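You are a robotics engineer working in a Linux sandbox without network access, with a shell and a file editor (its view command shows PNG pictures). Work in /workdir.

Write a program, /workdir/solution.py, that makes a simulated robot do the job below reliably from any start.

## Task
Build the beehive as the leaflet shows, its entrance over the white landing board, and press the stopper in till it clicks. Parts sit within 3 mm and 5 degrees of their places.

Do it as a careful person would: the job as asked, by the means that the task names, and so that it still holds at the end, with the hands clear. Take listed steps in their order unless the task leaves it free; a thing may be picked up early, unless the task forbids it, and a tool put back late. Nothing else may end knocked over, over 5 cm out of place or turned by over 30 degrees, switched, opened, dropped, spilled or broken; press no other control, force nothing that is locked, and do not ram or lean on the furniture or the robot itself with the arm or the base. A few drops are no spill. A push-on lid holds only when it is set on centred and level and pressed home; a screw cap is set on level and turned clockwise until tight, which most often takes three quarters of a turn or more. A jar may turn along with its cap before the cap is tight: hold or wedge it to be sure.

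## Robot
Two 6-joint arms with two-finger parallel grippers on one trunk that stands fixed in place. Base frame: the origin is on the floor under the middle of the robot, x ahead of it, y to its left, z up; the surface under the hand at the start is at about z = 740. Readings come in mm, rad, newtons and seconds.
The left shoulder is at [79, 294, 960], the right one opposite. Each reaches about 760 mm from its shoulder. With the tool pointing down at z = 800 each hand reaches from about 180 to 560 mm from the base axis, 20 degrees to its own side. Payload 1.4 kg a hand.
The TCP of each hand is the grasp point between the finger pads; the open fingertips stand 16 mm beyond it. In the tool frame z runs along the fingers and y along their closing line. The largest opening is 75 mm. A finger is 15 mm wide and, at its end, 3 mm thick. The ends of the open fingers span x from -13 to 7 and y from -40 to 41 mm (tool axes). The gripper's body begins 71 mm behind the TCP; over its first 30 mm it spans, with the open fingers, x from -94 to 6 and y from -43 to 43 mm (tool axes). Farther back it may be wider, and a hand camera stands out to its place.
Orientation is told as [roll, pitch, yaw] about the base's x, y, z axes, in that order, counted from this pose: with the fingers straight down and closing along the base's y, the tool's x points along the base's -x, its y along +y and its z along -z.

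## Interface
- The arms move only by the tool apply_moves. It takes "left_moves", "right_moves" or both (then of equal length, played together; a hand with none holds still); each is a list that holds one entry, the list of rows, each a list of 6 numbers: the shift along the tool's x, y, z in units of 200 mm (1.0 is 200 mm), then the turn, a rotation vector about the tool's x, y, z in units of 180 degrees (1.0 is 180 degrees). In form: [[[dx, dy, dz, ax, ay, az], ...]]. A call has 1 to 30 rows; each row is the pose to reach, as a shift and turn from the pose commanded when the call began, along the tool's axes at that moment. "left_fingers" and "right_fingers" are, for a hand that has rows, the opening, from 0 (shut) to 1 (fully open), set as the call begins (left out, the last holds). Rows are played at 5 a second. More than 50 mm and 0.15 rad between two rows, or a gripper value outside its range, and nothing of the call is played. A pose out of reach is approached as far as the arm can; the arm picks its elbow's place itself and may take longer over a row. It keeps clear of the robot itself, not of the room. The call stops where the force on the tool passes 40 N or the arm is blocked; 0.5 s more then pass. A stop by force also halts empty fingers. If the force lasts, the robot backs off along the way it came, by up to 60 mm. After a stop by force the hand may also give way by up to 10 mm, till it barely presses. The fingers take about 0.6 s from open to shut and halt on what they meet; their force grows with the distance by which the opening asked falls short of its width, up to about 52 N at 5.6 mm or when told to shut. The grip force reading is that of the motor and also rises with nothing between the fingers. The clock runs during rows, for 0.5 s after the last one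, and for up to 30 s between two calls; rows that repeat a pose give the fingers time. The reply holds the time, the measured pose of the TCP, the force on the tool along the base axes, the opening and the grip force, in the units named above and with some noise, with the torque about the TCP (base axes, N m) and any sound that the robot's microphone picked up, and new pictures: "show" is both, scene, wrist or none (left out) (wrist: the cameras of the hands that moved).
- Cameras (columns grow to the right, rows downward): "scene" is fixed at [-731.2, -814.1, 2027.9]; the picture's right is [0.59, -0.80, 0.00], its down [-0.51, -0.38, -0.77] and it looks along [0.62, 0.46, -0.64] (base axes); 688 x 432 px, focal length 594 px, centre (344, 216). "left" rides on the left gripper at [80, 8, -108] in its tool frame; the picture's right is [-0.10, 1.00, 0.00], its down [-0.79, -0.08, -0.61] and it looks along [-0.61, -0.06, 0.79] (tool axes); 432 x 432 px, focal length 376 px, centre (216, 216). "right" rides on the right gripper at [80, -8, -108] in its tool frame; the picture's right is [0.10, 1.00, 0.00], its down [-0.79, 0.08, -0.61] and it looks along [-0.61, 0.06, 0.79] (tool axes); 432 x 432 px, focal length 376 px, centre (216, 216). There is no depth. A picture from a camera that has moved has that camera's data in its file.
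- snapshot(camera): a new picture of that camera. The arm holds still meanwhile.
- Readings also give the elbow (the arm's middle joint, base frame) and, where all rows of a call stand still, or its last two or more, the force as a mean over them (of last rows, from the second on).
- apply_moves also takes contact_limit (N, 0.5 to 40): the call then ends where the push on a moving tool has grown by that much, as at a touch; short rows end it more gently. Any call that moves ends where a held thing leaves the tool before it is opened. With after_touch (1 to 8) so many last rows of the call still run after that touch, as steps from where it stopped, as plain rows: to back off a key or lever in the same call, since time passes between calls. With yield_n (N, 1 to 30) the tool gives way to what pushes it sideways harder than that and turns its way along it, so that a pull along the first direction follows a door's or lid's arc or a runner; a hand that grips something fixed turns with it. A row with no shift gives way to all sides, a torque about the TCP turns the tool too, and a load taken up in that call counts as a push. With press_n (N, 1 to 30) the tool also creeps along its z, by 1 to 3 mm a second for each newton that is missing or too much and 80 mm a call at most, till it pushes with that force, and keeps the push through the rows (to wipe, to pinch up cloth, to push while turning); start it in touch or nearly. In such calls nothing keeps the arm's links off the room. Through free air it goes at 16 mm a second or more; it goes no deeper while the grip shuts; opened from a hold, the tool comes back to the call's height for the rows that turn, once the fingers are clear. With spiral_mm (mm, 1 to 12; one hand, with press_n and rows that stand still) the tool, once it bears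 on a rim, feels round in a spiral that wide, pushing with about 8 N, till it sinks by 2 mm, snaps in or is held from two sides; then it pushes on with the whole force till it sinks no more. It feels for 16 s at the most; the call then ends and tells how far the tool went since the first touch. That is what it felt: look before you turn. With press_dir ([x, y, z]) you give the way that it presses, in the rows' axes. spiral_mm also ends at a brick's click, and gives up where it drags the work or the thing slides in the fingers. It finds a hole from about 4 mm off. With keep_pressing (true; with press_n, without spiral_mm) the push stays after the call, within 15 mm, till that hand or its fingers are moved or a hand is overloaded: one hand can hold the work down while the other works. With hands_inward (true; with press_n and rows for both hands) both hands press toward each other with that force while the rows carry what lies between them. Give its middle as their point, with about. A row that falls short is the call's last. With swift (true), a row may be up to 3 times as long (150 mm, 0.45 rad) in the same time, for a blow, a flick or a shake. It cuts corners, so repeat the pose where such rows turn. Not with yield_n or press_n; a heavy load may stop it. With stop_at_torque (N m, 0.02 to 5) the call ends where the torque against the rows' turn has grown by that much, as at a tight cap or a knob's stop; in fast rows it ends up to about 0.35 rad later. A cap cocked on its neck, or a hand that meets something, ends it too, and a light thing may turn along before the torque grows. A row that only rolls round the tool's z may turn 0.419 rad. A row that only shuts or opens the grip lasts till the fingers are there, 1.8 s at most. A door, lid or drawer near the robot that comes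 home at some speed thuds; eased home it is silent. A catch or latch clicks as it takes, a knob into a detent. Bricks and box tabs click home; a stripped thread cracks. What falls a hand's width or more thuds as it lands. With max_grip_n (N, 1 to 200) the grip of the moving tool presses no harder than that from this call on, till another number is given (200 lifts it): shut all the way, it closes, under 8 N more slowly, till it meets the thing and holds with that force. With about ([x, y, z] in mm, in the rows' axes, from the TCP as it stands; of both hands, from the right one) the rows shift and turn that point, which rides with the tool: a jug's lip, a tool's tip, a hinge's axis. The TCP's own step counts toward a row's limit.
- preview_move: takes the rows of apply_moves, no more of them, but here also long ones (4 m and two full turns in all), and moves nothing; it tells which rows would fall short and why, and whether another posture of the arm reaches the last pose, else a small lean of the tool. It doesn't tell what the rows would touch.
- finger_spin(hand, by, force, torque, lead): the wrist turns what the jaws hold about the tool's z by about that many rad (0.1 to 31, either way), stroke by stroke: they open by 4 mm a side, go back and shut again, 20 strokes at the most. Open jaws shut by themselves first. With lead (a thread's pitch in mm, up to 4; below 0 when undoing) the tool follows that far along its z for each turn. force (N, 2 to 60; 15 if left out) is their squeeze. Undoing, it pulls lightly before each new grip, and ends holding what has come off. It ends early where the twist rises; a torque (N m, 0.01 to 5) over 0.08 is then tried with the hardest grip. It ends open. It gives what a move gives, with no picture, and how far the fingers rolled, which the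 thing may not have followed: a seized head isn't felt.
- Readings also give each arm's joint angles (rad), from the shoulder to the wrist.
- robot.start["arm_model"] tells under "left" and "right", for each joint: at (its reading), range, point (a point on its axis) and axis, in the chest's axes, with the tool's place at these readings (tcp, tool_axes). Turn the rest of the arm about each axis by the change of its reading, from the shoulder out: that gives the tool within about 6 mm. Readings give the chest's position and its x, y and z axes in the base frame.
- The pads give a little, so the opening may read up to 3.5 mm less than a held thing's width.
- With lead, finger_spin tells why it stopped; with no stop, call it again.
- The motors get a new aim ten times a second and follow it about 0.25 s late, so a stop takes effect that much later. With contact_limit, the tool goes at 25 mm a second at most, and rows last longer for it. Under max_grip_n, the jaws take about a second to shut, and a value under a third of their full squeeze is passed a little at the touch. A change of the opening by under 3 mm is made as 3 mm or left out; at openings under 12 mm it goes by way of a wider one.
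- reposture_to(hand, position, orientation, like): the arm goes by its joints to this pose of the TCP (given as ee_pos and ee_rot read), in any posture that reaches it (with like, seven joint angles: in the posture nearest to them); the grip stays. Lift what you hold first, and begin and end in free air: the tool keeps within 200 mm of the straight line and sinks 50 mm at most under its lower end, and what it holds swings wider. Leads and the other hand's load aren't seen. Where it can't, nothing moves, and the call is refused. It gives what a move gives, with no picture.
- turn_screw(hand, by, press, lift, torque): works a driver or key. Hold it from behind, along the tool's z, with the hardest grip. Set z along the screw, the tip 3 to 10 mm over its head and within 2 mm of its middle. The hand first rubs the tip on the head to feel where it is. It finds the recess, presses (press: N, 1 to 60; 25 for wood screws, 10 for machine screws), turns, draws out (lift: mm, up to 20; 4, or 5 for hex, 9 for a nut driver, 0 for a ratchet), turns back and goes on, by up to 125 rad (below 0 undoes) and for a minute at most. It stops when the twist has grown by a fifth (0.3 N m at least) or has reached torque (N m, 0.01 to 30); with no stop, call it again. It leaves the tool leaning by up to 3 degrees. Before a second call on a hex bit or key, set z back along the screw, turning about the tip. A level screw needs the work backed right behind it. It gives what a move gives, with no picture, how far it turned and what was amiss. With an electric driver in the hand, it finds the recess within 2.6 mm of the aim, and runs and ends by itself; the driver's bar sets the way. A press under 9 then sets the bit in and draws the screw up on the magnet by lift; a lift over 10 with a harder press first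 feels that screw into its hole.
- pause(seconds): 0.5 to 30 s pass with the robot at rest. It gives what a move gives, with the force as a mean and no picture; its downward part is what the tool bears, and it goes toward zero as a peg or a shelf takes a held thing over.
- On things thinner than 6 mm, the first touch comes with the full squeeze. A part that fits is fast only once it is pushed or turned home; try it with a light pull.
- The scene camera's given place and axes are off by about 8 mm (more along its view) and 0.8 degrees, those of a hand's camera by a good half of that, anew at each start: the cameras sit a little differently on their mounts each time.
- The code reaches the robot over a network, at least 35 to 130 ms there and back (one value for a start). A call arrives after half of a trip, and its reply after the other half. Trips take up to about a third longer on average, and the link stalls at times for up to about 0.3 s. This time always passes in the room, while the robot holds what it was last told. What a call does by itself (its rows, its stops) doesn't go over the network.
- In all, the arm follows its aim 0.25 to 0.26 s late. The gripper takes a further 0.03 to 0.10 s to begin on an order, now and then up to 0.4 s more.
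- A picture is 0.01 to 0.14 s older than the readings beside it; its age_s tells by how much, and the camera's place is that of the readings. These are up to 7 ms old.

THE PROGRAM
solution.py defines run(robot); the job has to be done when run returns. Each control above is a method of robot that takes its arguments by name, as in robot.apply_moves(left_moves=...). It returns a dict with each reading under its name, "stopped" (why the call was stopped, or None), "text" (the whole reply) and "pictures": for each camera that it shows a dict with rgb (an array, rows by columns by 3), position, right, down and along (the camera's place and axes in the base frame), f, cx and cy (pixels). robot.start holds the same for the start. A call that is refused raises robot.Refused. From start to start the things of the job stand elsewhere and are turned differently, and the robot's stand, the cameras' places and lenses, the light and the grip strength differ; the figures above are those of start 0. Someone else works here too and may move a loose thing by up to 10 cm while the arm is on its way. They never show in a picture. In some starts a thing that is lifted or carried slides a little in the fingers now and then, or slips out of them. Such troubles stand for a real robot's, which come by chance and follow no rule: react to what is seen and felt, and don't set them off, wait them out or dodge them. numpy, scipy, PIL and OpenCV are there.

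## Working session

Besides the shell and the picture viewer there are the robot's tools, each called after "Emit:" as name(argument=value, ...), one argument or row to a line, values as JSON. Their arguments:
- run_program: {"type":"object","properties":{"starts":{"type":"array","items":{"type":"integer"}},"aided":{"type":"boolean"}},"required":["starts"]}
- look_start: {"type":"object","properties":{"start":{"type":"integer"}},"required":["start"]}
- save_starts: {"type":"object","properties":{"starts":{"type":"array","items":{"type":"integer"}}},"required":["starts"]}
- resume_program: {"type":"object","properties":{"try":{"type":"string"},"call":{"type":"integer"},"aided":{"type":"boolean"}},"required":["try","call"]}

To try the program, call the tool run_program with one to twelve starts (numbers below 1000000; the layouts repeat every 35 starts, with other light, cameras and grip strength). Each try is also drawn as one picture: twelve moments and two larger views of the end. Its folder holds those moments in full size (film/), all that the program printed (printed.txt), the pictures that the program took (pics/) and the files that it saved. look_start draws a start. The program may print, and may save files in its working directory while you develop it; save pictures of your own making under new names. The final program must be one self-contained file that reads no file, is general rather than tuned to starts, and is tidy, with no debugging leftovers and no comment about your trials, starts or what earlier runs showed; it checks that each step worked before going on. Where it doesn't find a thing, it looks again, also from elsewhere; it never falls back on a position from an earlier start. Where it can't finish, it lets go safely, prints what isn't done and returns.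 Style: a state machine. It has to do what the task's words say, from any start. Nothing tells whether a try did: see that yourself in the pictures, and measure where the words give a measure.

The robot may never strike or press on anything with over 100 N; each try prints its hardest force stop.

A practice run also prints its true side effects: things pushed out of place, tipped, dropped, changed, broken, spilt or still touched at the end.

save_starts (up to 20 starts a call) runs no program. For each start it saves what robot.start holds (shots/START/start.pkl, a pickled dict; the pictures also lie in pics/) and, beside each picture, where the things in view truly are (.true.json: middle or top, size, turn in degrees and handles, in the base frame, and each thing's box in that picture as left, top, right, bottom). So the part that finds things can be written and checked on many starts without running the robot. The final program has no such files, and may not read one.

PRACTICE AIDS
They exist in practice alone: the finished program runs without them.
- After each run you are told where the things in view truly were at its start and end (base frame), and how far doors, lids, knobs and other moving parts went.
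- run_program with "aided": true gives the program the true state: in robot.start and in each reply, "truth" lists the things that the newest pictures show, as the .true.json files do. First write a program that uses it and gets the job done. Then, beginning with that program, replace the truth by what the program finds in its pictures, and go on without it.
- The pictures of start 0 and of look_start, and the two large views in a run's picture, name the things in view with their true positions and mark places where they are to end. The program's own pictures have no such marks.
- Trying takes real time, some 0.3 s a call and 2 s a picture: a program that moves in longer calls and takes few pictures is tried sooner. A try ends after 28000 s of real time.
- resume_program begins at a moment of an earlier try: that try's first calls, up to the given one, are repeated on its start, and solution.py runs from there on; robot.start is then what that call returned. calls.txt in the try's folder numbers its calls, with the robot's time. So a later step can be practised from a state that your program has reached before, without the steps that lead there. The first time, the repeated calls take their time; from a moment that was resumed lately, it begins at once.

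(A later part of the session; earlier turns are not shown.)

```bash
cd /workdir; cat dev/src/h_task.py
```

```text
# ---------------------------------------------------------------- the job

# Where each hand looks over the table: x, y, z, bearing, tilt in degrees. The first is its place of rest.
SURVEY = {
    "left": ((215, 520, 985, 0.2, 0), (320, 540, 1005, 0.15, 8), (370, 340, 1005, 0, 8),
             (235, 340, 985, 0, -3), (235, 110, 985, -0.1, -3), (350, 110, 1005, -0.1, 8)),
    "right": ((225, -430, 985, 0, -2), (370, -430, 1005, 0, 8), (370, -250, 1005, 0, 8),
              (235, -250, 985, 0, -3), (225, -80, 985, 0.15, -2), (330, -70, 1005, 0.1, 8)),
}
# Offsets of the tries to find a seat's mouth: along the camera's view, where it is least sure, and across.
FEELS = np.array([(0, 0), (0, 0), (-1.7, 0), (1.7, 0), (0, 1.5), (0, -1.5), (-3.2, 0), (3.2, 0)])
PRESS_FORCES = {SPOUT: (4.5,), STOPPER: (14, 20, 25, 30, 35, 39, 43)}
TOW_FORCE, GENTLE_GRIP, FULL_GRIP = 0.8, 10, 200
SETTLING = np.array([1, 1, 1.5, 0.02, 0.02, 0.02])
SEAT_PLAY = np.array([0.6, 0.6, 0.15, 0.002, 0.002, 0.007])


class State(enum.Enum):
    SURVEY = "survey"
    CLEAR = "clear"
    CHOOSE = "choose"
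    FIND = "find"
    EXAMINE = "examine"
    TOW = "tow"
    DRAW = "draw"
    APPROACH = "approach"
    GRASP = "grasp"
    CARRY = "carry"
    ALIGN = "align"
    INSERT = "insert"
    PARK = "park"
    RELEASE = "release"
    CHECK = "check"
    PRESS = "press"
    SQUARE = "square"
    LOST = "lost"
    FINISH = "finish"


# How often one step may come to these states. The hands are empty in all of them.
PATIENCE = {State.FIND: 5, State.EXAMINE: 10, State.TOW: 6, State.APPROACH: 14, State.PRESS: 5, State.SQUARE: 5}


class Builder:
    """The state machine. Each state is a method that returns the next one."""

    def __init__(self, robot):
        self.scene = Scene(robot)
        self.belief, self.planner = self.scene.belief, Planner(self.scene)
        self.part = self.leg = self.view = None
        self.late_parts = [thing for thing in self.scene.things if thing.kind in LATE_HEIGHTS]
        self.begin_step()

    def run(self, state=State.SURVEY):
        while state is not None:
            DEBUG and TRACE(self, state)
            self.visits[state] += 1
            if self.visits[state] > PATIENCE.get(state, np.inf):
                state = State.FINISH
            state = getattr(self, state.value)()

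    def begin_step(self):
        self.visits, self.strays = collections.Counter(), []
        self.grips_tried, self.eyes_tried, self.places_tried = [], [], []

    def steps_left(self):
        return ASSEMBLY[len(self.scene.hive()) - 1:]

    def seat(self):
        """The part that takes the next one, and the pose of that one in its frame."""
        _, taker, place = self.steps_left()[0]
        return next(thing for thing in self.scene.hive() if thing.kind is taker), shift(place)

    # ---- moves

    @staticmethod
    def post(arm, number):
        *place, bearing, tilt = SURVEY[arm.side][number]
        return solve_joints(arm.root, tool_pose(place, bearing, rad(tilt))) + arm.errors[0]

    def retire(self, arm):
        """Take an arm to its place of rest."""
        for _ in range(3):
            if norm(arm.joints - self.post(arm, 0)) > 0.2:
                arm.follow(self.planner.path(arm, self.post(arm, 0), arm.opening)[0])
                arm.rest()

    def travel(self, arm, joints, opening=None, show=False):
        """Take an arm anywhere, with the other one out of the way. Tells whether it got there."""
        joints = arm.within_limits(joints)
        self.retire(self.scene.other(arm))
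        for _ in range(2):
            path, free = self.planner.path(arm, joints, max(arm.opening, opening or 0))
            if not free:
                break
            arm.follow(path, 0.7 if arm.load else 1.0, opening=opening, show=show)
            if arm.load and not self.holding():
                break
            if norm(arm.joints - joints) < 0.12:
                return True
        return False

    @staticmethod
    def line(arm, tool, count=12):
        """Joint angles along the straight way from where the tool is to a pose."""
        step = as_step(inv(arm.pose) @ tool)
        tools = np.array([arm.pose @ as_pose(share * step) for share in np.linspace(0, 1, count + 1)[1:]])
        return arm.within_limits(arm.solve(tools))

    def reach(self, arm, tool, tolerance=np.inf):
        """Go straight to a pose close by and come to rest there."""
        path = self.line(arm, tool)
        arm.follow(path, 0.35)
        for _ in range(3):
            arm.settle(path[-1], show=True)
            if norm(arm.pose[:3, 3] - tool[:3, 3]) < tolerance:
                break

    def withdraw(self, arm):
        """Draw the fingers up and away, and look at what they leave."""
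        arm.follow(self.line(arm, shift(HOVER * upward(arm.pose)) @ arm.pose), 0.35, show=True)
        return self.look(arm)

    def look(self, arm):
        """Study the arm's newest picture. Gives what it tells of the part in hand or in question."""
        if arm.side not in arm.reply["pictures"]:
            arm.play([arm.aim], show=True)
        if arm.side not in arm.reply["pictures"]:
            return Verdict.HIDDEN
        self.view = self.scene.observe(arm, [self.part, self.scene.top()])
        return self.view.verdicts[self.part]

    def look_at(self, distance, merit=None):
        """Look at where the part is, or was, from a side not yet tried."""
        target = self.part.shape.middle(self.part.pose)
        arm, joints = self.planner.viewpoint(target, distance, merit, self.eyes_tried)
        if arm is None:
            return Verdict.HIDDEN
        self.eyes_tried.append((chain(arm.parent.pose, joints)[-1] @ arm.camera.local)[:3, 3])
        return self.look(arm) if self.travel(arm, joints, FULL_OPENING, show=True) else Verdict.HIDDEN

    def holding(self):
        return abs(self.leg.arm.opening - self.leg.width + 1) < 5

    def depth(self):
        """How far the part has to travel into the place that it is bound for."""
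        return 0 if self.leg.base is WORLD else self.part.kind.depth

    def misplacement(self, goal):
        """The part's shift and turn from a pose, leaving out a turn that makes no difference."""
        gap = inv(goal) @ self.part.pose
        turns = self.part.kind.turns
        spare = np.round(heading(gap) * turns / (2 * np.pi)) * 2 * np.pi / turns if turns else heading(gap)
        return as_step(gap @ turn(Z, -spare))

    def shortfall(self):
        """How far the part still has to go into its seat."""
        return -self.misplacement(self.leg.goal())[:3] @ self.part.kind.entry

    def tool_for(self, back):
        """The tool's pose that holds the part so far back from its goal."""
        return shift(-back * self.leg.way(self.part.kind)) @ self.leg.goal() @ inv(self.part.local)

    def ease(self, back, force, aside=np.zeros(3), hold=6, **options):
        """Take the part to so far back from its goal with rocking joints, and then push it on."""
        arm, tool = self.leg.arm, shift(aside) @ self.tool_for(back)
        path = self.line(arm, tool, 3 + int(norm(tool[:3, 3] - arm.pose[:3, 3]) / 3))
        pushes = np.r_[np.zeros(len(path)), np.minimum(np.arange(1, hold + 4) / hold, 1)]
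        arm.sway(np.vstack([path, [path[-1]] * (hold + 3)]), [1.7] * (len(path) + hold) + [1.3, 0.8, 0],
                 np.outer(pushes, force * self.leg.way(self.part.kind)), **options)

    # ---- states

    def survey(self):
        """Look over the whole table with both hands."""
        views = []
        for arm in self.scene.arms[::-1]:
            for number, post in enumerate(SURVEY[arm.side]):
                self.travel(arm, self.post(arm, number), FULL_OPENING if post[-1] > 5 else 0, show=True)
                if arm.side in arm.reply["pictures"]:
                    views.append(View(arm))
        present = [(arm.motors, arm.sense) for arm in self.scene.arms]
        self.scene.digest_survey(views)
        for arm, (motors, arm.sense) in zip(self.scene.arms, present):
            arm.arrive(motors)
        return State.CHOOSE

    def clear(self):
        """While the hive is low, move aside a part that it would shut in later."""
        self.part = self.late_parts[-1]
        if not (self.part.known or self.visits[State.FIND]):
            return State.FIND
        possible = self.part.known and self.scene.floor.known and self.visits[State.APPROACH] < 4
        self.leg = self.planner.clearing(self.part) if possible else None
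        DEBUG and self.leg and print('  clearing', self.leg.arm.side, 'to', self.leg.place[:2, 3])
        if self.leg is not None:
            return State.APPROACH
        self.late_parts.pop()
        self.begin_step()
        return State.CHOOSE

    def choose(self):
        """Pick the next part and plan how to carry it."""
        if self.late_parts:
            return State.CLEAR
        if not self.steps_left():
            return State.FINISH
        parts = [thing for thing in self.scene.things if thing.kind is self.steps_left()[0][0] and not thing.seated]
        for self.part in (self.scene.top(), max(parts, key=lambda thing: (thing.known, thing is self.part))):
            if not self.part.known:
                return State.FIND
            if not self.part.facing_known():
                return State.EXAMINE
        base, seat = self.seat()
        error = self.misplacement(base.pose @ seat)
        hanging = self.part.kind is SPOUT and norm(error[:3]) < 16 and norm(error[3:]) < 0.6
        if hanging and self.leg and self.leg.base is base:
            self.belief.rehang(self.part, base)
            return State.PRESS
        if self.part.tucked_away() and self.visits[State.DRAW] < 4:
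            return State.DRAW
        self.leg = self.planner.first_leg(self.part, base, seat, self.grips_tried)
        if self.leg is None:
            return State.TOW
        DEBUG and print(self.leg.arm.side, 'tilt %.0f' % np.degrees(TILTS[self.leg.choice[1] % len(TILTS)]), 'hold', self.leg.choice[1] // len(TILTS), 'to', 'seat' if self.leg.base else self.leg.place[:2, 3])
        return State.APPROACH

    def find(self):
        """Look round where the part last was, then over the whole table."""
        part, attempt = self.part, self.visits[State.FIND]
        for distance in (300, 330, 250) if part.pose[Z, 3] > 0 else ():
            if self.look_at(distance) is Verdict.SEEN:
                self.eyes_tried = []
                return State.CHOOSE
        for arm in sorted(self.scene.arms, key=lambda arm: (arm.hand > 0) == (part in self.scene.small)):
            for number in range(len(SURVEY[arm.side])):
                aside = np.array([0.15, 0, 0, 0, 0, 0]) * (-1) ** attempt
                self.travel(arm, self.post(arm, number) + aside, FULL_OPENING * (attempt % 2), show=True)
                if self.look(arm) is Verdict.SEEN:
                    return State.CHOOSE
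        part.fallen = not part.seated
        return State.CHOOSE

    def examine(self):
        """Look at a part from where its pegs and its ends show."""
        def ends_on(eye):
            return 3 * abs(unit(carry(inv(self.part.pose), eye[None])[0])[Y])

        self.look_at(260, ends_on)
        return State.CHOOSE

    def tow(self):
        """Draw a part that no grip reaches nearer, with the shut fingertips bearing lightly behind it."""
        part = self.part
        for _ in range(2):
            before, (arm, tools) = part.pose, self.planner.puller(part)
            if arm is None or not self.travel(arm, arm.solve(lift(30) @ tools[0]), 0, show=True):
                part.known = False
                return State.FIND
            if self.look(arm) is not Verdict.SEEN or norm((part.pose - before)[:3, 3]) > 30:
                return State.CHOOSE
        DEBUG and print('  seen', (part.pose - before)[:3, 3])
        self.reach(arm, lift(8) @ shift((part.pose - before)[:3, 3]) @ tools[0])
        if self.look(arm) is not Verdict.GONE and norm((part.pose - before)[:3, 3]) < 12:
            first, last = shift((part.pose - before)[:3, 3]) @ tools
            for tool in (first, last):
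                path = self.line(arm, tool)
                arm.follow(path + arm.give(path[-1], -TOW_FORCE * AXES[Z]), 0.15)
            path = self.line(arm, last @ shift([0, 0, -25]))
            arm.sway(path, [1.5] * len(path))
            self.belief.restart(part, shift((last - first)[:3, 3] * (1, 1, 0)) @ part.pose, ON_TABLE)
            part.fallen = part.kind.core is not None
        self.withdraw(arm)
        return State.CHOOSE

    def draw(self):
        """Pinch a part at the robot's base plate gently, however it is turned, and slide it into the open."""
        part, before = self.part, self.part.pose
        arm, opening, tools = self.planner.pincher(part)
        if arm is None or not self.travel(arm, arm.solve(tools[0]), opening):
            return State.CHOOSE
        self.reach(arm, tools[0], 2.5)
        self.look(arm)
        moved = part.shape.middle(part.pose) - part.shape.middle(before)
        DEBUG and print('  seen', self.view.verdicts[part].name, moved)
        if not part.known or norm(moved) > 12:
            return State.CHOOSE
        _, first, last = shift(moved) @ tools
        self.reach(arm, first)
        arm.set_fingers(0, max_grip_n=GENTLE_GRIP)
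        DEBUG and print('  pinched', arm.opening, as_step(inv(first) @ arm.pose) * D6)
        arm.follow(self.line(arm, last), 0.2)
        pulled = (last - first)[:3, 3] * (1, 1, 0) * (arm.opening > 5)
        arm.set_fingers(opening, max_grip_n=FULL_GRIP)
        self.belief.restart(part, shift(pulled) @ part.pose, ON_TABLE)
        part.known, part.fallen = False, part.kind.core is not None
        self.withdraw(arm)
        return State.CHOOSE

    def approach(self):
        """Bring the open fingers round the part, making sure at each stop that it is still there."""
        arm, part, grip = self.leg.arm, self.part, self.leg.grip
        before, up, confirmed = part.pose, upward(part.pose @ grip), False
        clear = min(((carry(before, part.shape.points) - (before @ grip)[:3, 3]) @ up).max() + 24, HOVER)
        if not self.travel(arm, arm.solve(shift(HOVER * up) @ before @ grip), self.leg.width + OPEN_GAP, show=True):
            self.grips_tried.append(self.leg.choice)
            return State.CHOOSE
        for height in (clear, 0):
            verdict = self.look(arm)
            moved = as_step(inv(before) @ part.pose)
            DEBUG and print('  seen', verdict.name, moved * D6)
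            if not part.known or norm(moved[:3]) > 12 or part.kind.turns and abs(moved[5]) > 0.2:
                return State.CHOOSE
            confirmed = verdict is Verdict.SEEN or confirmed and verdict is Verdict.HIDDEN
            if not (height or confirmed):
                self.grips_tried.append(self.leg.choice)
                part.known = False
                return State.FIND
            if not part.kind.turns:
                self.belief.reframe(part, turn(Z, -moved[5]))
            self.reach(arm, shift(height * up) @ part.pose @ grip, 4 if height else 2.2)
        return State.GRASP

    def grasp(self):
        """Shut the fingers, lift the part and see how it lies in them."""
        arm, part, grip = self.leg.arm, self.part, self.leg.grip
        self.look(arm)
        between = part.known and norm((part.pose @ grip)[:3, 3] - arm.pose[:3, 3]) < 6
        DEBUG and print('  off grip', self.view.verdicts[part].name, as_step(inv(part.pose @ grip) @ arm.pose) * D6)
        if between:
            arm.set_fingers(0)
        if not (between and self.holding()):
            self.grips_tried.append(self.leg.choice)
            arm.set_fingers(self.leg.width + OPEN_GAP)
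            self.scene.unsettle(part)
            self.withdraw(arm)
            return State.CHOOSE
        self.scene.take(arm, part, grip)
        DEBUG and setattr(self, 'local', part.local)
        overhang = 5 - TRUNK.distance(carry(lift(35) @ part.pose, part.shape.points)).min()
        if overhang > 0:
            arm.follow(self.line(arm, shift([overhang, 0, 2]) @ arm.pose), 0.2)
        arm.follow(self.line(arm, lift(35) @ arm.pose), 0.3, show=True)
        if not self.holding():
            return State.LOST
        verdict, self.strays = self.look(arm), []
        DEBUG and print('  in hand', verdict.name, arm.opening, as_step(part.local @ inv(self.local)) * D6)
        return State.PARK if verdict is Verdict.AMISS and self.visits[State.PARK] < 2 else State.CARRY

    def carry(self):
        """Take the part over its goal, by way of a place from which to see that the hive is still there."""
        arm, scene, goal = self.leg.arm, self.scene, self.leg.goal()
        hover = lift(30) @ self.tool_for(self.depth() + 8)
        if self.leg.base is WORLD:
            if not self.travel(arm, arm.solve(hover)) and self.holding():
                if self.visits[State.PARK] < 8:
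                    return State.PARK
                arm.follow(self.planner.path(arm, arm.solve(hover), arm.opening)[0], 0.3)
            return State.ALIGN if self.holding() else State.LOST
        lookout = self.planner.lookout(self.view, hover)
        arrived = self.travel(arm, arm.solve(lookout), show=True)
        if not self.holding():
            return State.LOST
        self.look(arm)
        verdicts = [self.view.verdicts.get(thing) for thing in scene.large if thing.seated]
        DEBUG and print('  carried', arrived, (lookout - hover)[:3, 3], self.view.verdicts[self.part].name, [v.name[0] for v in verdicts], as_step(inv(goal) @ self.leg.goal()) * D6)
        if Verdict.SEEN not in verdicts and set(verdicts) != {Verdict.HIDDEN} and self.visits[State.PARK] < 2:
            scene.top().known = False
        if not (arrived and scene.top().known and scene.top().facing_known() and self.planner.allows(self.leg)):
            return State.PARK
        if norm(self.leg.goal()[:3, 3] - goal[:3, 3]) > 15 and self.visits[State.CARRY] < 20:
            return State.CARRY
        if lookout is not hover:
            arrived = self.travel(arm, arm.solve(lift(30) @ self.tool_for(self.depth() + 8)))
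        if not self.holding():
            return State.LOST
        return State.ALIGN if arrived else State.PARK

    def align(self):
        """Hold the part just short of its seat, and measure it and the hive in one picture."""
        arm, kind, back = self.leg.arm, self.part.kind, self.depth() + (6 if self.leg.base is WORLD else 4)
        rise = self.planner.rise_to_see(arm, self.tool_for(back))
        arm.follow(self.line(arm, lift(rise) @ self.tool_for(back)), 0.3)
        for _ in range(4):
            arm.settle(arm.within_limits(arm.solve(lift(rise) @ self.tool_for(back))), show=True)
            if not self.holding():
                return State.LOST
            self.look(arm)
            error = self.misplacement(lift(rise) @ self.leg.goal())
            DEBUG and print('  align', rise or '', self.view.verdicts[self.part].name[0], self.leg.base and self.view.verdicts[self.leg.base].name[0], error * D6, '+-', np.sqrt(np.diag(self.belief.doubt(self.leg.base, self.part)))[:3], TRUTH(self))
            if self.leg.base is WORLD:
                return State.INSERT
            if not self.scene.top().known:
                return State.PARK
            if norm(np.cross(error[:3], kind.entry)) < 2.5 and norm(error[3:]) < 0.02:
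                break
            if norm(error[:3]) > back + 8 or norm(error[3:]) > 0.08:
                arm.follow(self.line(arm, lift(rise + 12) @ self.tool_for(back + 4)), 0.3)
        if rise:
            arm.follow(self.line(arm, self.tool_for(back)), 0.2)
            arm.settle(arm.solve(self.tool_for(back)))
        return State.INSERT if self.planner.allows(self.leg) else State.PARK

    def insert(self):
        """Feel for the seat's mouth with a light push; once the part is in it, take it home."""
        arm, kind = self.leg.arm, self.part.kind
        if self.leg.base is WORLD:
            self.ease(-1, 2 + 10 * kind.mass, hold=2)
            return State.RELEASE
        force, way = 4.0 if kind.entry[Z] else 2.0, self.leg.way(kind)
        across = unit(np.cross(way, arm.pose[:3, 3] - arm.camera.pose[:3, 3]))
        sideways = np.array([np.cross(across, way), across])
        # The push makes the soft arm stray from its aim, much the same way each time.
        aim = FEELS[len(self.strays)] - sum(self.strays) / (len(self.strays) + 0.3)
        if self.shortfall() > kind.depth / 2:
            self.ease(kind.depth - 3, force, aim @ sideways)
        self.strays.append(np.clip(sideways @ (self.part.pose - self.leg.goal())[:3, 3] - aim, -4, 4))
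        DEBUG and print('  mouth', self.misplacement(self.leg.goal()) * D6, TRUTH(self))
        if self.holding() and self.shortfall() < kind.depth - 3:
            for force in (force + 10 * kind.mass,) if kind.entry[Z] else (3, 4, 5):
                self.ease(0 if kind.entry[Z] else -2, force, hold=3, show=True)
                self.look(arm)
                DEBUG and print('  home', self.misplacement(self.leg.goal()) * D6, TRUTH(self))
                if not self.holding() or self.shortfall() < 1:
                    break
            if self.holding() and self.shortfall() < (3 if kind.back is None else kind.depth / 2):
                return State.RELEASE
        if not self.holding():
            return State.LOST
        verdict = self.view.verdicts.get(self.leg.base)
        if len(self.strays) < (2 if verdict is Verdict.AMISS else len(FEELS)):
            return State.ALIGN
        self.leg.base.known = verdict is Verdict.SEEN
        return State.PARK

    def park(self):
        """Put the held part down on the table, to take it anew."""
        arm = self.leg.arm
        if self.shortfall() < self.depth() + 6 and norm(self.misplacement(self.leg.goal())[:3]) < 30:
            arm.follow(self.line(arm, shift(-self.depth() * self.leg.way(self.part.kind)) @ arm.pose), 0.3)
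        self.grips_tried.append(self.leg.choice)
        self.leg = self.planner.parking(self.leg, self.places_tried)
        self.places_tried.append(self.leg.place[:3, 3])
        return State.CARRY

    def release(self):
        """Let go of the part without dragging it."""
        arm, part = self.leg.arm, self.part
        self.belief.rehang(part, self.leg.base)
        arm.load = None
        arm.arrive(arm.motors)
        arm.sway([arm.joints] * 4, [1.2, 1.0, 0.6, 0])
        arm.set_fingers(self.leg.width + RELEASE_GAP)
        if self.leg.base is WORLD:
            gap = part.pose @ inv(self.leg.place)
            pose = turn(Z, heading(gap)) @ self.leg.place
            pose[:2, 3] = part.pose[:2, 3]
            self.belief.restart(part, pose, ON_TABLE / [5, 5, 1, 1, 1, 3])
            part.fallen = lean(pose) > 0.01
            part.known = not part.fallen
        else:
            self.belief.loosen(part, SETTLING)
        self.withdraw(arm)
        return State.CHOOSE if self.leg.base is WORLD else State.CHECK

    def check(self):
        """Measure the released part against its seat."""
        part, kind, leg = self.part, self.part.kind, self.leg
        verdicts, outward = [self.view.verdicts.get(part)], unit(1.5 * AXES[Z] - leg.way(kind))
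        while len(verdicts) < 4 and Verdict.SEEN not in verdicts:
            verdicts.append(self.look_at(220, lambda eye: 8 * unit(eye - part.pose[:3, 3]) @ outward))
        error = self.misplacement(leg.goal())
        DEBUG and print('  check', [v.name[0] for v in verdicts], error * D6, TRUTH(self))
        if Verdict.SEEN not in verdicts and Verdict.GONE in verdicts:
            return State.LOST
        aside = norm(np.cross(error[:3], kind.entry))
        if kind.back is None:
            if self.shortfall() > 3.5 or aside > 4 or norm(error[3:]) * part.shape.radius() > 5:
                self.belief.rehang(part, WORLD)
                part.fallen = True
                return State.CHOOSE
            self.belief.absorb(leg.base, part, part.local @ inv(as_pose(error)), np.diag(SEAT_PLAY ** -2), np.zeros(6))
        elif self.shortfall() > kind.depth - 3 or aside > 6:
            return State.LOST
        elif kind is STOPPER:
            if not any(arm.clicked for arm in self.scene.arms):
                return State.PRESS
        elif self.shortfall() > 2:
            return State.PRESS
        elif (self.visits[State.PRESS] > self.visits[State.SQUARE]
              or max(self.shortfall() / 1.1, abs(error[4]) / 0.06) > 1 + 0.4 * self.visits[State.SQUARE]):
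            return State.SQUARE
        print(f"{leg.arm.reply['clock']:.0f} s: the {kind.name} is in its place.")
        part.seated, part.fallen = True, False
        self.begin_step()
        for arm in self.scene.arms:
            arm.clicked = False
        return State.CHOOSE

    def press(self):
        """Push the part home with the shut fingertips; the stopper harder and harder, till it clicks."""
        part, way = self.part, self.leg.way(self.part.kind)

        def spot():
            return carry(part.pose, np.array([part.kind.back]))[0]

        arm, tool = self.planner.pusher(spot(), way, max(PRESS_FORCES[part.kind]))
        if arm is None:
            return State.CHECK
        DEBUG and print('  pusher', arm.side, 'tilt %.0f' % np.degrees(lean(tool @ DOWN)))
        touch = shift(-spot()) @ tool
        if not self.travel(arm, arm.solve(shift(spot() - 15 * way + (0, 0, 30)) @ touch), 0, show=True):
            return State.CHECK
        self.look(arm)
        self.reach(arm, shift(spot() - 12 * way) @ touch)
        self.look(arm)
        self.reach(arm, shift(spot() - 3 * way) @ touch, 1.5)
        joints, pushed = arm.solve(shift(spot() + self.shortfall() * way) @ touch), 0
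        for force in PRESS_FORCES[part.kind]:
            whole = arm.sway([joints] * 7, [1.0] * 6 + [0], np.outer(np.r_[np.linspace(pushed, force, 6), force], way))
            pushed = force * whole
            DEBUG and print('  press', force, as_step(inv(shift(spot()) @ touch) @ arm.pose) * D6, arm.reply[arm.side + '_ft_force'])
            if arm.clicked or not whole:
                break
        arm.sway([joints] * 8, [0] * 8, np.outer(np.linspace(pushed, 0, 8), way))
        arm.follow(self.line(arm, shift(spot() - 12 * way) @ touch), 0.3)
        self.belief.loosen(part, SETTLING)
        self.withdraw(arm)
        return State.CHECK

    def square(self):
        """Take the spout again where it hangs, which turns it square, to push it on. It binds if it is pulled."""
        arm, leg = self.leg.arm, self.leg

        def tool(height):
            pose = shift(-(self.shortfall() + 1) * leg.way(SPOUT)) @ leg.goal() @ leg.grip
            return shift(height * upward(pose)) @ pose

        if not self.travel(arm, arm.solve(tool(HOVER)), leg.width + OPEN_GAP, show=True):
            return State.CHECK
        for height in (25, 0):
            self.look(arm)
            self.reach(arm, tool(height), 3 if height else 1.5)
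        arm.set_fingers(0)
        if not self.holding():
            return State.LOST
        self.scene.take(arm, self.part, leg.grip)
        self.strays = []
        return State.INSERT

    def lost(self):
        """The part has left the fingers or its seat: it has to be found again."""
        part, arm = self.part, self.leg.arm
        middle = part.shape.middle(part.pose)
        tops = [thing.pose[Z, 3] + top for thing in self.scene.large for top in thing.shape.boxes[:, 1, Z]
                if thing is not part and norm(thing.pose[:2, 3] - middle[:2]) < 110]
        landing = max([top for top in tops if top < middle[Z]] + [TABLE])
        self.belief.restart(part, shift([*middle[:2], landing]), ON_TABLE)
        arm.load, part.known, part.fallen = None, False, True
        arm.arrive(arm.motors)
        arm.set_fingers(self.leg.width + OPEN_GAP)
        self.withdraw(arm)
        return State.CHOOSE

    def finish(self):
        """Take the hands clear, and tell what is left undone."""
        for arm in self.scene.arms:
            self.retire(arm)
        for kind, _, _ in self.steps_left():
            print(f"Not done: the {kind.name} is not in its place.")
        return None


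def run(robot):
    Builder(robot).run()
```

```bash
cd /workdir; cat dev/src/g_planner.py
```

```text
# ---------------------------------------------------------------- planning

TILTS = rad(np.array([-24, -16, -8, 0, 7, 14, 18, 22, 28, 35, 42, 48, 54]))
HOVER = 55.0
OPEN_GAP, RELEASE_GAP = 18.0, 9.0
TRAVEL_ROOM = 28.0
LEG_COST = 3.0
PULLS = (100, 70, 40)
# How high the hive stands by the time that its last parts are due.
LATE_HEIGHTS = {CUP: 168, ROOF: 168, STOPPER: 200}
# Paths to try: how far each rises, how far it draws in on the way, and how it swerves in polar terms.
DETOURS = (list(itertools.product((-400, 0, 25, 50, 80, 120, 160, 210, 260), (0, 70, 140, -70), [np.zeros(6)]))
           + list(itertools.product((50, 160), [0], np.kron([[1], [-1]], np.diag([0.15, 50, 50, 0.4, 0.4, 0.7])))))
LOOKOUTS = np.array(sorted([(reach * np.cos(angle), reach * np.sin(angle), rise) for reach in (50, 100, 150, 200, 250)
                            for angle in rad(np.arange(0, 360, 30)) for rise in (15, -45, -100)], key=norm))
NUDGES = sorted(itertools.product(range(-24, 25, 12), range(-24, 25, 12), [0]), key=norm)
STAGING_SPOTS = np.array([(x, y, TABLE) for x in range(230, 610, 25) for y in range(-400, 620, 25)], float)


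@dataclass
class Grips:
    """Ways to hold a part: the tool's poses in its frame, its widths there, and what speaks against each."""
    poses: np.ndarray
    widths: np.ndarray
    penalties: np.ndarray


def grips_at(holds):
    """The grips at some holds, with the fingers in every tilt."""
    grips = []
    for (place, bearing, width, penalty), tilt in itertools.product(holds, TILTS):
        ahead = PAD[Z] * np.sin(tilt) - PAD[X] * np.cos(tilt)
        drop = 16 * np.cos(tilt) + max(7 * np.sin(tilt), -5 * np.sin(tilt))
        grips.append((shift(place) @ turn(Z, bearing) @ tool_pose([-ahead, 0, drop], 0, tilt), width,
                      penalty + (tilt / rad(28)) ** 2))
    return Grips(*map(np.array, zip(*grips)))


def grips_round(kind):
    """The grips from all round the middle of a part that has toppled."""
    poses = [shift(kind.core) @ tool_pose(np.zeros(3), np.pi / 2, tilt) @ shift([0, 0, -11])
             for tilt in rad(np.arange(0, 360, 6))]
    return Grips(np.array(poses), np.full(len(poses), kind.holds[0][2]), np.zeros(len(poses)))


def upward(tool):
    """The way in which open fingers come free of what they stand round."""
    return unit(np.cross(np.cross(tool[..., :3, Y], AXES[Z]), tool[..., :3, Y]))


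@dataclass
class Leg:
    """One carry of a part: to its seat, or else to a free place on the table."""
    arm: Arm
    grip: np.ndarray        # the tool's pose in the part's frame
    width: float            # the part's width between the fingers
    base: Thing             # the part that takes it, or WORLD
    place: np.ndarray       # its pose in that frame
    choice: tuple           # the numbers of the arm and of the grip

    def goal(self):
        return self.place if self.base is WORLD else self.base.pose @ self.place

    def way(self, kind):
        """The direction in which a part enters its place."""
        return -AXES[Z] if self.base is WORLD else self.goal()[:3, :3] @ kind.entry


class Planner:
    """Chooses arms, grips, viewpoints and paths that keep clear of everything known."""

    def __init__(self, scene):
        self.scene = scene

    def obstacles(self, but=None):
        return [(TRUNK, np.eye(4))] + [(thing.shape, thing.pose) for thing in self.scene.things
                                       if thing is not but and thing.pose[Z, 3] > 0]

    def clearance(self, arm, joints, opening, obstacles, load=None):
        """The free room round an arm, its hand and its load in each of many postures."""
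        frames = chain(arm.parent.pose, joints)
        hand = hand_points(min(opening, FULL_OPENING))
        # The robot keeps clear of itself by its own readings.
        as_read = carry(chain(arm.root, arm.to_motors(joints))[-1], hand[:, :3])
        own = TRUNK.distance(as_read.reshape(-1, 3)).reshape(as_read.shape[:2]).min(1) - 9
        if load is not None:
            hand = np.vstack([hand, np.pad(carry(load.local, load.shape.points[::2]), ((0, 0), (0, 1)))])
        centres, radii = arm_spheres(frames)
        points = np.concatenate([centres[:, 3:], carry(frames[-1], hand[:, :3])], 1)
        radii = np.r_[radii[3:], hand[:, 3]]
        room = np.minimum(points[..., Z] - TABLE, 100 + radii)
        for shape, pose in obstacles:
            corners = carry(pose, cuboid(*shape.bounds()))
            near = np.all((points > corners.min(0) - 80) & (points < corners.max(0) + 80), axis=-1)
            if near.any():
                room[near] = np.minimum(room[near], shape.distance(carry(inv(pose), points[near])))
        return np.minimum((room - radii).min(1), own)

    def strain(self, arm, tools, opening, obstacles):
        """The cost of tool poses for an arm. The first axis runs along each one's way out."""
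        joints = arm.solve(tools)
        margin = arm.margin(joints).min(0)
        fits = margin > 0.06
        room = np.full(margin.shape, -np.inf)
        if fits.any():
            room[fits] = self.clearance(arm, joints[:, fits].reshape(-1, 6), opening,
                                        obstacles).reshape(len(tools), -1).min(0)
        eyes = (tools[0] @ arm.camera.local)[:, :3, 3]
        blind = TRUNK.distance(0.65 * eyes + 0.35 * tools[0, :, :3, 3]) < 12
        cost = (2 * np.maximum(1 - margin / 0.3, 0) ** 2 + 0.05 * joints[0, :, 5] ** 2 + 0.3 * joints[0, :, 4] ** 2
                + 1.5 * blind + np.where(room > 0, np.maximum(3.5 - room, 0) / 4, 6 - room))
        return np.where(room > -2.5, cost, np.inf)

    def site(self, thing, pose, spins, grips, gap, way_in=None, foreseen=()):
        """For each arm and grip, the cost of having a part at a pose, and the best of its spins there."""
        tools = pose @ spins[:, None] @ grips.poses
        ways = [height * upward(tools) for height in (0, HOVER / 2, HOVER)]
        ways += [] if way_in is None else [ways[0] + way_in, ways[0] + way_in + (0, 0, 30)]
        ways, slant = shift(np.array(ways)) @ tools, abs(tools[..., Z, Y])
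        usable = (tools[..., Z, Z] < -0.55) & (slant < slant.min() + 0.3)
        obstacles = self.obstacles(thing) + [(thing.shape, pose), *foreseen]
        costs = np.full((2,) + usable.shape, np.inf)
        for (hand, arm), width in itertools.product(enumerate(self.scene.arms), set(grips.widths)):
            these = usable & (grips.widths == width)
            if these.any():
                costs[hand][these] = self.strain(arm, ways[:, these], width + gap, obstacles)
        costs += grips.penalties / 2 + 10 * slant ** 2
        return costs.min(1), spins[costs.argmin(1)]

    def staging_poses(self, thing, stances, count):
        """Poses on the table, well apart from one another, where a part could be put down."""
        room = np.min([shape.distance(carry(inv(pose), STAGING_SPOTS + (0, 0, 12)))
                       for shape, pose in self.obstacles(thing)], axis=0) - thing.shape.radius()
        room -= 30 * (norm(STAGING_SPOTS - self.scene.floor.pose[:3, 3], axis=1) < 150 + thing.shape.radius())
        room = np.minimum(room, 18 + 2 * (self.scene.inland(STAGING_SPOTS) - 0.7 * thing.shape.radius()))
        merit = np.where(room > 18, np.minimum(room, 60) - abs(STAGING_SPOTS[:, Y]) / 4, -np.inf)
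        merit[np.argmin(norm(STAGING_SPOTS - thing.pose[:3, 3], axis=1) - 3 * np.minimum(room, 20))] += 200
        merit[room.argmax()] = max(merit[room.argmax()], -200)
        spots = []
        while len(spots) < count and np.isfinite(merit.max()):
            spots.append(STAGING_SPOTS[merit.argmax()])
            merit[norm(STAGING_SPOTS - spots[-1], axis=1) < 60] = -np.inf
        yaws = np.arange(0, 2 * np.pi / max(thing.kind.turns, 1), rad(30))
        return [shift(spot) @ turn(Z, yaw) @ thing.kind.stance(stance) for spot in spots for stance in stances
                for yaw in (yaws if thing.kind.turns or stance else yaws[:1])]

    def first_leg(self, thing, base, seat, tried):
        """The first carry on the cheapest way of a part to its seat, or None if there is no way."""
        kind, goal, toppled = thing.kind, base.pose @ seat, thing.toppled()
        grips, spins = grips_round(kind) if toppled else grips_at(kind.holds), thing.spins()
        way_in = -(kind.depth + 8) * goal[:3, :3] @ kind.entry
        sites = [self.site(thing, thing.pose, spins, grips, OPEN_GAP),
                 self.site(thing, goal, spins, grips, RELEASE_GAP, way_in)]
        for hand, grip in tried:
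            apart = np.arange(len(grips.poses)) - grip
            sites[0][0][hand] += 0.5 + 1.2 * np.exp(-(apart / 3) ** 2)
            sites[0][0][hand, (apart == 0) & (tried.count((hand, grip)) > 3)] = np.inf
        if np.isinf(sites[0][0]).all():
            return None
        places, rest = [thing.pose, seat], [np.inf, np.inf if toppled else 0.0]
        if (sites[0][0] + sites[1][0]).min() + rest[1] > LEG_COST + 0.5:
            for place in self.staging_poses(thing, kind.rests + kind.leans if toppled else (0,), 4 if toppled else 11):
                turned = lean(place) > 0.01 and not kind.turns
                sites.append(self.site(thing, place, spins[::12] if turned else spins, grips, OPEN_GAP))
                places.append(place)
                rest.append(LEG_COST + 10 * lean(place) if toppled and lean(place) < 0.5 else np.inf)
        sites[1][0][:] *= 1.5
        costs, rest = np.array([cost for cost, _ in sites]), np.array(rest)
        legs = np.array([(cost + costs).min((1, 2)) for cost in costs]) + LEG_COST
        for _ in range(2):
            rest = np.minimum(rest, (legs + rest).min(1))
        stop = 1 + int((legs[0] + rest)[1:].argmin())
        DEBUG and print('  plan cost %.1f' % (legs[0, stop] + rest[stop]), end=' ')
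        if not np.isfinite(legs[0, stop] + rest[stop]):
            return None
        return self.leg(grips, sites[0], sites[stop], base if stop == 1 else WORLD, places[stop])

    def leg(self, grips, start, end, base, place):
        """The carry from one site to another with the arm and grip that suit both best."""
        hand, grip = np.unravel_index((start[0] + end[0]).argmin(), start[0].shape)
        here, there = start[1][hand, grip], end[1][hand, grip]
        return Leg(self.scene.arms[hand], here @ grips.poses[grip], grips.widths[grip], base,
                   place @ there @ inv(here), (hand, grip))

    def clearing(self, thing):
        """A carry that takes a part from where the grown hive would shut it in, or None if there is no need."""
        grips, spins = grips_at(thing.kind.holds), thing.spins()
        hive = [(Shape().box((-72, -72, 0), (72, 72, LATE_HEIGHTS[thing.kind])), self.scene.floor.pose)]
        now, later = (self.site(thing, thing.pose, spins, grips, OPEN_GAP, foreseen=more) for more in ((), hive))
        if later[0].min() <= now[0].min() + LEG_COST:
            return None
        choices = [(self.site(thing, place, spins, grips, OPEN_GAP, foreseen=hive), place)
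                   for place in self.staging_poses(thing, (0,), 11)]
        site, place = min(choices, key=lambda choice: (now[0] + choice[0][0]).min() + choice[0][0].min())
        return self.leg(grips, now, site, WORLD, place) if np.isfinite(now[0] + site[0]).any() else None

    def allows(self, leg):
        """Whether the held part can reach the leg's goal as it now lies in the fingers."""
        arm, part = leg.arm, leg.arm.load
        backs = np.outer([0, -part.kind.depth - 4], leg.way(part.kind))
        joints = arm.solve(shift(backs) @ leg.goal() @ inv(part.local))
        room = self.clearance(arm, joints, arm.opening, self.obstacles(part))
        DEBUG and print('  allows margin %.2f room %.1f' % (arm.margin(joints).min(), room.min()))
        return arm.margin(joints).min() > 0.025 and room.min() > -5

    @staticmethod
    def rise_to_see(arm, tool):
        """How far a loaded hand has to rise from a pose for its camera to see the load past the trunk."""
        for rise in range(0, 40, 4):
            pose = lift(rise) @ tool
            points = carry(pose @ arm.load.local, arm.load.shape.points)
            if TRUNK.hides((pose @ arm.camera.local)[:3, 3], points, -2).mean() < 0.15:
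                break
        return rise

    def room_at(self, thing, pose):
        """The free room round a part at a pose."""
        block = Shape().solid(*thing.shape.bounds())
        return min(min(shape.distance(carry(inv(place) @ pose, thing.shape.points)).min(),
                       block.distance(carry(inv(pose) @ place, shape.points)).min())
                   for shape, place in self.obstacles(thing))

    def parking(self, leg, tried):
        """A leg that puts the held part down as it now lies in the fingers; at worst, back where it was taken."""
        part, hand = leg.arm.load, self.scene.arms.index(leg.arm)
        grips = Grips(inv(part.local)[None], np.array([leg.width]), np.zeros(1))
        places = [shift(nudge) @ origin for origin in part.origins[::-1] for nudge in NUDGES]
        choices = []
        for place in places + self.staging_poses(part, part.kind.rests, 12):
            costs, spins = self.site(part, place, part.spins(), grips, OPEN_GAP)
            raised = carry(place, part.shape.points)[:, Z].min() - TABLE
            cost = (costs[hand, 0] + max(18 - self.room_at(part, place), 0) / 3 + raised / 2 + 3 * lean(place)
                    + norm(place[:2, 3] - part.pose[:2, 3]) / 300
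                    + sum(norm(place[:3, 3] - other) < 30 for other in tried))
            choices.append((cost, place @ spins[hand, 0]))
        DEBUG and print('  parking cost %.1f' % min(c for c, _ in choices), 'number', np.argmin([c for c, _ in choices]), 'of', len(places), min(choices, key=lambda choice: choice[0])[1][:2, 3])
        return Leg(leg.arm, grips.poses[0], leg.width, WORLD, min(choices, key=lambda choice: choice[0])[1], leg.choice)

    def pusher(self, spot, way, force):
        """An arm and the pose in which its shut fingertips touch a spot, fit to push it one way."""
        tools = np.array([tool_pose(spot, bearing, tilt) @ shift(-SHUT_TIP)
                          for tilt in TILTS for bearing in rad(np.arange(0, 360, 15))])
        reach = ((carry(tools, cuboid((-5, -2, 16), (7, 2, 16))) - spot) @ way).max(1)
        tools = shift(-reach[:, None] * way) @ tools
        ways = shift(np.array([-4 * way, -15 * way, -15 * way + (0, 0, 30)]))
        choices = []
        for arm in self.scene.arms:
            for tool, cost in zip(tools, self.strain(arm, ways[:, None] @ tools, 0, self.obstacles())):
                give = arm.give(arm.solve(tool), force * way)
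                choices.append((cost + 6 * norm(give) + 3 * lean(tool @ DOWN) ** 2, arm, tool))
        cost, arm, tool = min(choices, key=lambda choice: choice[0])
        return (arm, tool) if np.isfinite(cost) else (None, None)

    def puller(self, thing):
        """An arm and the first and last pose of a pull, with its shut fingertips behind a part's first wall."""
        points, obstacles = carry(thing.pose, thing.shape.points), self.obstacles(thing)
        middle = np.r_[points[:, :2].mean(0), carry(thing.pose, np.vstack(thing.shape.hulls))[:, Z].max() - 2]
        arm = min(self.scene.arms, key=lambda arm: norm(arm.root[:3, 3] - middle))
        bearing = np.arctan2(*(middle - arm.root[:3, 3])[1::-1])
        outward = turn(Z, bearing)[:3, X]
        ray = middle + np.outer(np.arange(-110, 110), outward)
        inside = thing.shape.distance(carry(inv(thing.pose), ray)) < 0
        walls, choices = ray[:-1][inside[:-1] & ~inside[1:]], [(np.inf, None)]
        tilts, rolls = (grid.ravel() for grid in np.meshgrid(rad(np.arange(0, 76, 2)), rad([0, -45, 45, -85, 85])))
        # The steeper the fingers stand, the deeper they can reach down behind the wall.
        dips = np.outer(np.cos(tilts) ** 4, 7 * outward - 9 * AXES[Z])
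        for wall, beyond, length, aside in itertools.product(walls[:1], (4, 0, -4, -8, -12), PULLS, rad([0, -25, 25])):
            pull = -length * turn(Z, bearing + aside)[:3, X]
            swept = np.vstack([points + pull / 2, points + 1.15 * pull])
            if min(shape.distance(carry(inv(pose), swept)).min() for shape, pose in obstacles) > 10:
                ways = np.array([tool_pose(wall + beyond * outward + dips + share * (pull - (0, 0, 3)), bearing,
                                           tilts * (1 - share * length / 250)) @ turn(Z, rolls) @ shift(-SHUT_TIP)
                                 for share in (0, 0.5, 1)])
                costs = self.strain(arm, np.vstack([ways, lift(30) @ ways]), 0, obstacles) + 4 * ways[0, :, Z, Z]
                choices.append((costs.min() + abs(aside) - length / 15 - beyond / 3, ways[::2, costs.argmin()]))
        cost, tools = min(choices, key=lambda choice: choice[0])
        DEBUG and tools is not None and print('  puller cost %.1f tilt %.0f' % (cost, np.degrees(lean(tools[0] @ DOWN))), arm.solve(tools[0]) * 57.3, (tools @ shift(SHUT_TIP))[:, :3, 3] - middle)
        return (arm, tools) if np.isfinite(cost) else (None, None)

    def pincher(self, thing):
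        """An arm, its opening, and its poses before, at and after pinching a part out from the base plate."""
        points, obstacles = carry(thing.pose, thing.shape.points), self.obstacles(thing)
        pulls = np.array([length * turn(Z, aside)[:3, X] for length in (70, 45) for aside in rad([0, -30, 30])])
        rooms = np.array([min(shape.distance(carry(inv(pose), np.vstack([points + pull / 2, points + pull]))).min()
                              for shape, pose in obstacles[1:]) for pull in pulls])
        drawbacks, choices = np.maximum(15 - rooms, 0) / 3 - pulls[:, X] / 30, []
        for bearing, arm in itertools.product(rad([0, -22, 22, -45, 45]), self.scene.arms):
            seen = carry(turn(Z, -bearing), points)
            middle, opening = (seen.min(0) + seen.max(0)) / 2, min(np.ptp(seen[:, Y]) + OPEN_GAP, FULL_OPENING)
            shallowest = max(seen[seen[:, Z] > middle[Z], X].max() - middle[X] - 6, 0)
            inset, height, tilt = np.array(list(itertools.product(np.arange(-9, shallowest, 3), (5, 8, 11),
                                                                  rad([-8, -16, -22, -28])))).T
            tips = np.c_[middle[X] + inset, np.full(len(inset), middle[Y]), TABLE + height]
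            tools = turn(Z, bearing) @ tool_pose(tips, 0, tilt) @ shift(-SHUT_TIP)
            ways = np.array([tools, tools @ shift([0, 0, -20]), tools @ shift([0, 0, -45])])
            costs = (self.strain(arm, ways, opening, self.obstacles())
                     + 0.06 * (inset + 9) ** 2 + height / 5 + tilt ** 2 + 3 * abs(bearing))
            ends = shift(pulls + (0, 0, 2))[:, None] @ tools
            costs = costs + drawbacks[:, None] + self.strain(arm, ends.reshape(1, -1, 4, 4), opening,
                                                             obstacles).reshape(ends.shape[:2])
            pull, best = np.unravel_index(costs.argmin(), costs.shape)
            choices.append((costs.min(), arm, opening, np.array([ways[-1, best], tools[best], ends[pull, best]])))
            DEBUG and np.isfinite(costs.min()) and print('  pincher', arm.side, round(bearing * 57.3), 'cost %.1f' % costs.min(), inset[best], height[best], round(tilt[best] * 57.3), pulls[pull], round(opening))
        cost, arm, opening, tools = min(choices, key=lambda choice: choice[0])
        return arm if np.isfinite(cost) else None, opening, tools

    def path(self, arm, goal, opening):
        """Joint angles from where an arm stands to a goal (up, across and down), and whether that way is free."""
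        ends = to_polar(np.array([arm.joints, goal]))
        obstacles, best = self.obstacles(arm.load), (-np.inf, None, False)
        for rise, pull, swerve in DETOURS:
            if best[2] and swerve.any():
                break
            high = ends.copy()
            high[:, 2] = np.maximum(ends[:, 2], min(ends[:, 2].max() + rise, 330))
            reach = np.sqrt(np.maximum(512 ** 2 - high[:, 2] ** 2, 0))
            high[:, 1] = np.where(high[:, 2] > ends[:, 2], np.minimum(ends[:, 1], reach), ends[:, 1])
            corners = np.array([ends[0], high[0], high.mean(0) - (0, pull, 0, 0, 0, 0), high[1], ends[1]])
            corners[1:-1] += swerve
            lengths = norm(np.diff(corners, axis=0) * (450, 1, 1, 250, 250, 120), axis=1) + 1e-6
            along = np.linspace(0, lengths.sum(), int(lengths.sum() / 14) + 3)
            polar = np.array([np.interp(along, np.r_[0, np.cumsum(lengths)], column) for column in corners.T]).T
            joints = arm.within_limits(from_polar(polar))
            room = self.clearance(arm, joints, opening, obstacles, arm.load)
            needed = np.minimum(np.minimum(room[0] + np.maximum(0.4 * along - 10, -1),
                                           room[-1] + np.maximum(0.4 * along[::-1] - 10, -1)), TRAVEL_ROOM)
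            merit = np.minimum(room - needed, 0).min() - 0.002 * lengths.sum()
            if merit > best[0]:
                best = (merit, joints, np.all(room > np.minimum(needed, 0) - 2))
                DEBUG and setattr(self, 'room', room.min())
            if np.all(room >= needed):
                break
        DEBUG and best[0] < -5 and self.room < 10 and print('  tight path %.1f room %.1f' % (best[0], self.room), best[2])
        return best[1:]

    def viewpoint(self, target, distance, merit=None, tried=()):
        """An arm and its joint angles that bring a place into the free upper part of its picture."""
        choices = []
        for arm in self.scene.arms:
            ahead = carry(arm.camera.local, distance * unit(np.array([[0, -0.2, 1]])))[0]
            tools = np.array([tool_pose(target, bearing, tilt) @ shift(-ahead) for tilt in rad([-20, -5, 10, 25, 40])
                              for bearing in rad(np.arange(0, 360, 15))])
            joints = arm.solve(tools)
            tools, joints = tools[arm.margin(joints) > 0.08], joints[arm.margin(joints) > 0.08]
            rooms = self.clearance(arm, joints, FULL_OPENING, self.obstacles()) if len(joints) else []
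            for tool, posture, room in zip(tools, joints, rooms):
                eye = (tool @ arm.camera.local)[:3, 3]
                hidden = sum(shape.hides(carry(inv(pose), eye[None])[0], carry(inv(pose), target[None]), -5)[0]
                             for shape, pose in self.obstacles() if shape.distance(carry(inv(pose), target[None])) > 8)
                cost = (0.3 * norm(posture - arm.joints) + lean(tool @ DOWN) + max(25 - room, 0) / 5 + 3 * hidden
                        + sum(2 * np.exp(-norm(eye - other) / 60) for other in tried) - (merit(eye) if merit else 0))
                if room > 8:
                    choices.append((cost, arm, posture))
        return min(choices, key=lambda choice: choice[0])[1:] if choices else (None, None)

    def lookout(self, view, tool):
        """The pose nearest to a given one from which a loaded hand's camera sees enough of the hive."""
        arm, load = view.arm, view.arm.load
        tools = shift(LOOKOUTS) @ tool
        joints = arm.solve(tools)
        free = (arm.margin(joints) > 0.08) & (self.clearance(arm, joints, arm.opening, self.obstacles(load), load) > 14)
        for pose in [tool, *tools[free]]:
            back = inv(pose @ arm.camera.local)
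            placed = [(thing.shape, back @ thing.pose) for thing in self.scene.large if thing.seated]
            others = [(load.shape, back @ pose @ load.local), (TRUNK, back)]
            for k, (shape, seen) in enumerate(placed):
                points = view.outline(shape, seen, others + placed[:k] + placed[k + 1:])[0]
                if len(points) > 30 and (len(points) / len(view.outline(shape, seen)[0])
                                         > 0.04 + least_share(carry(seen, points)[:, Z].mean(), True)):
                    return pose
        return tool
```

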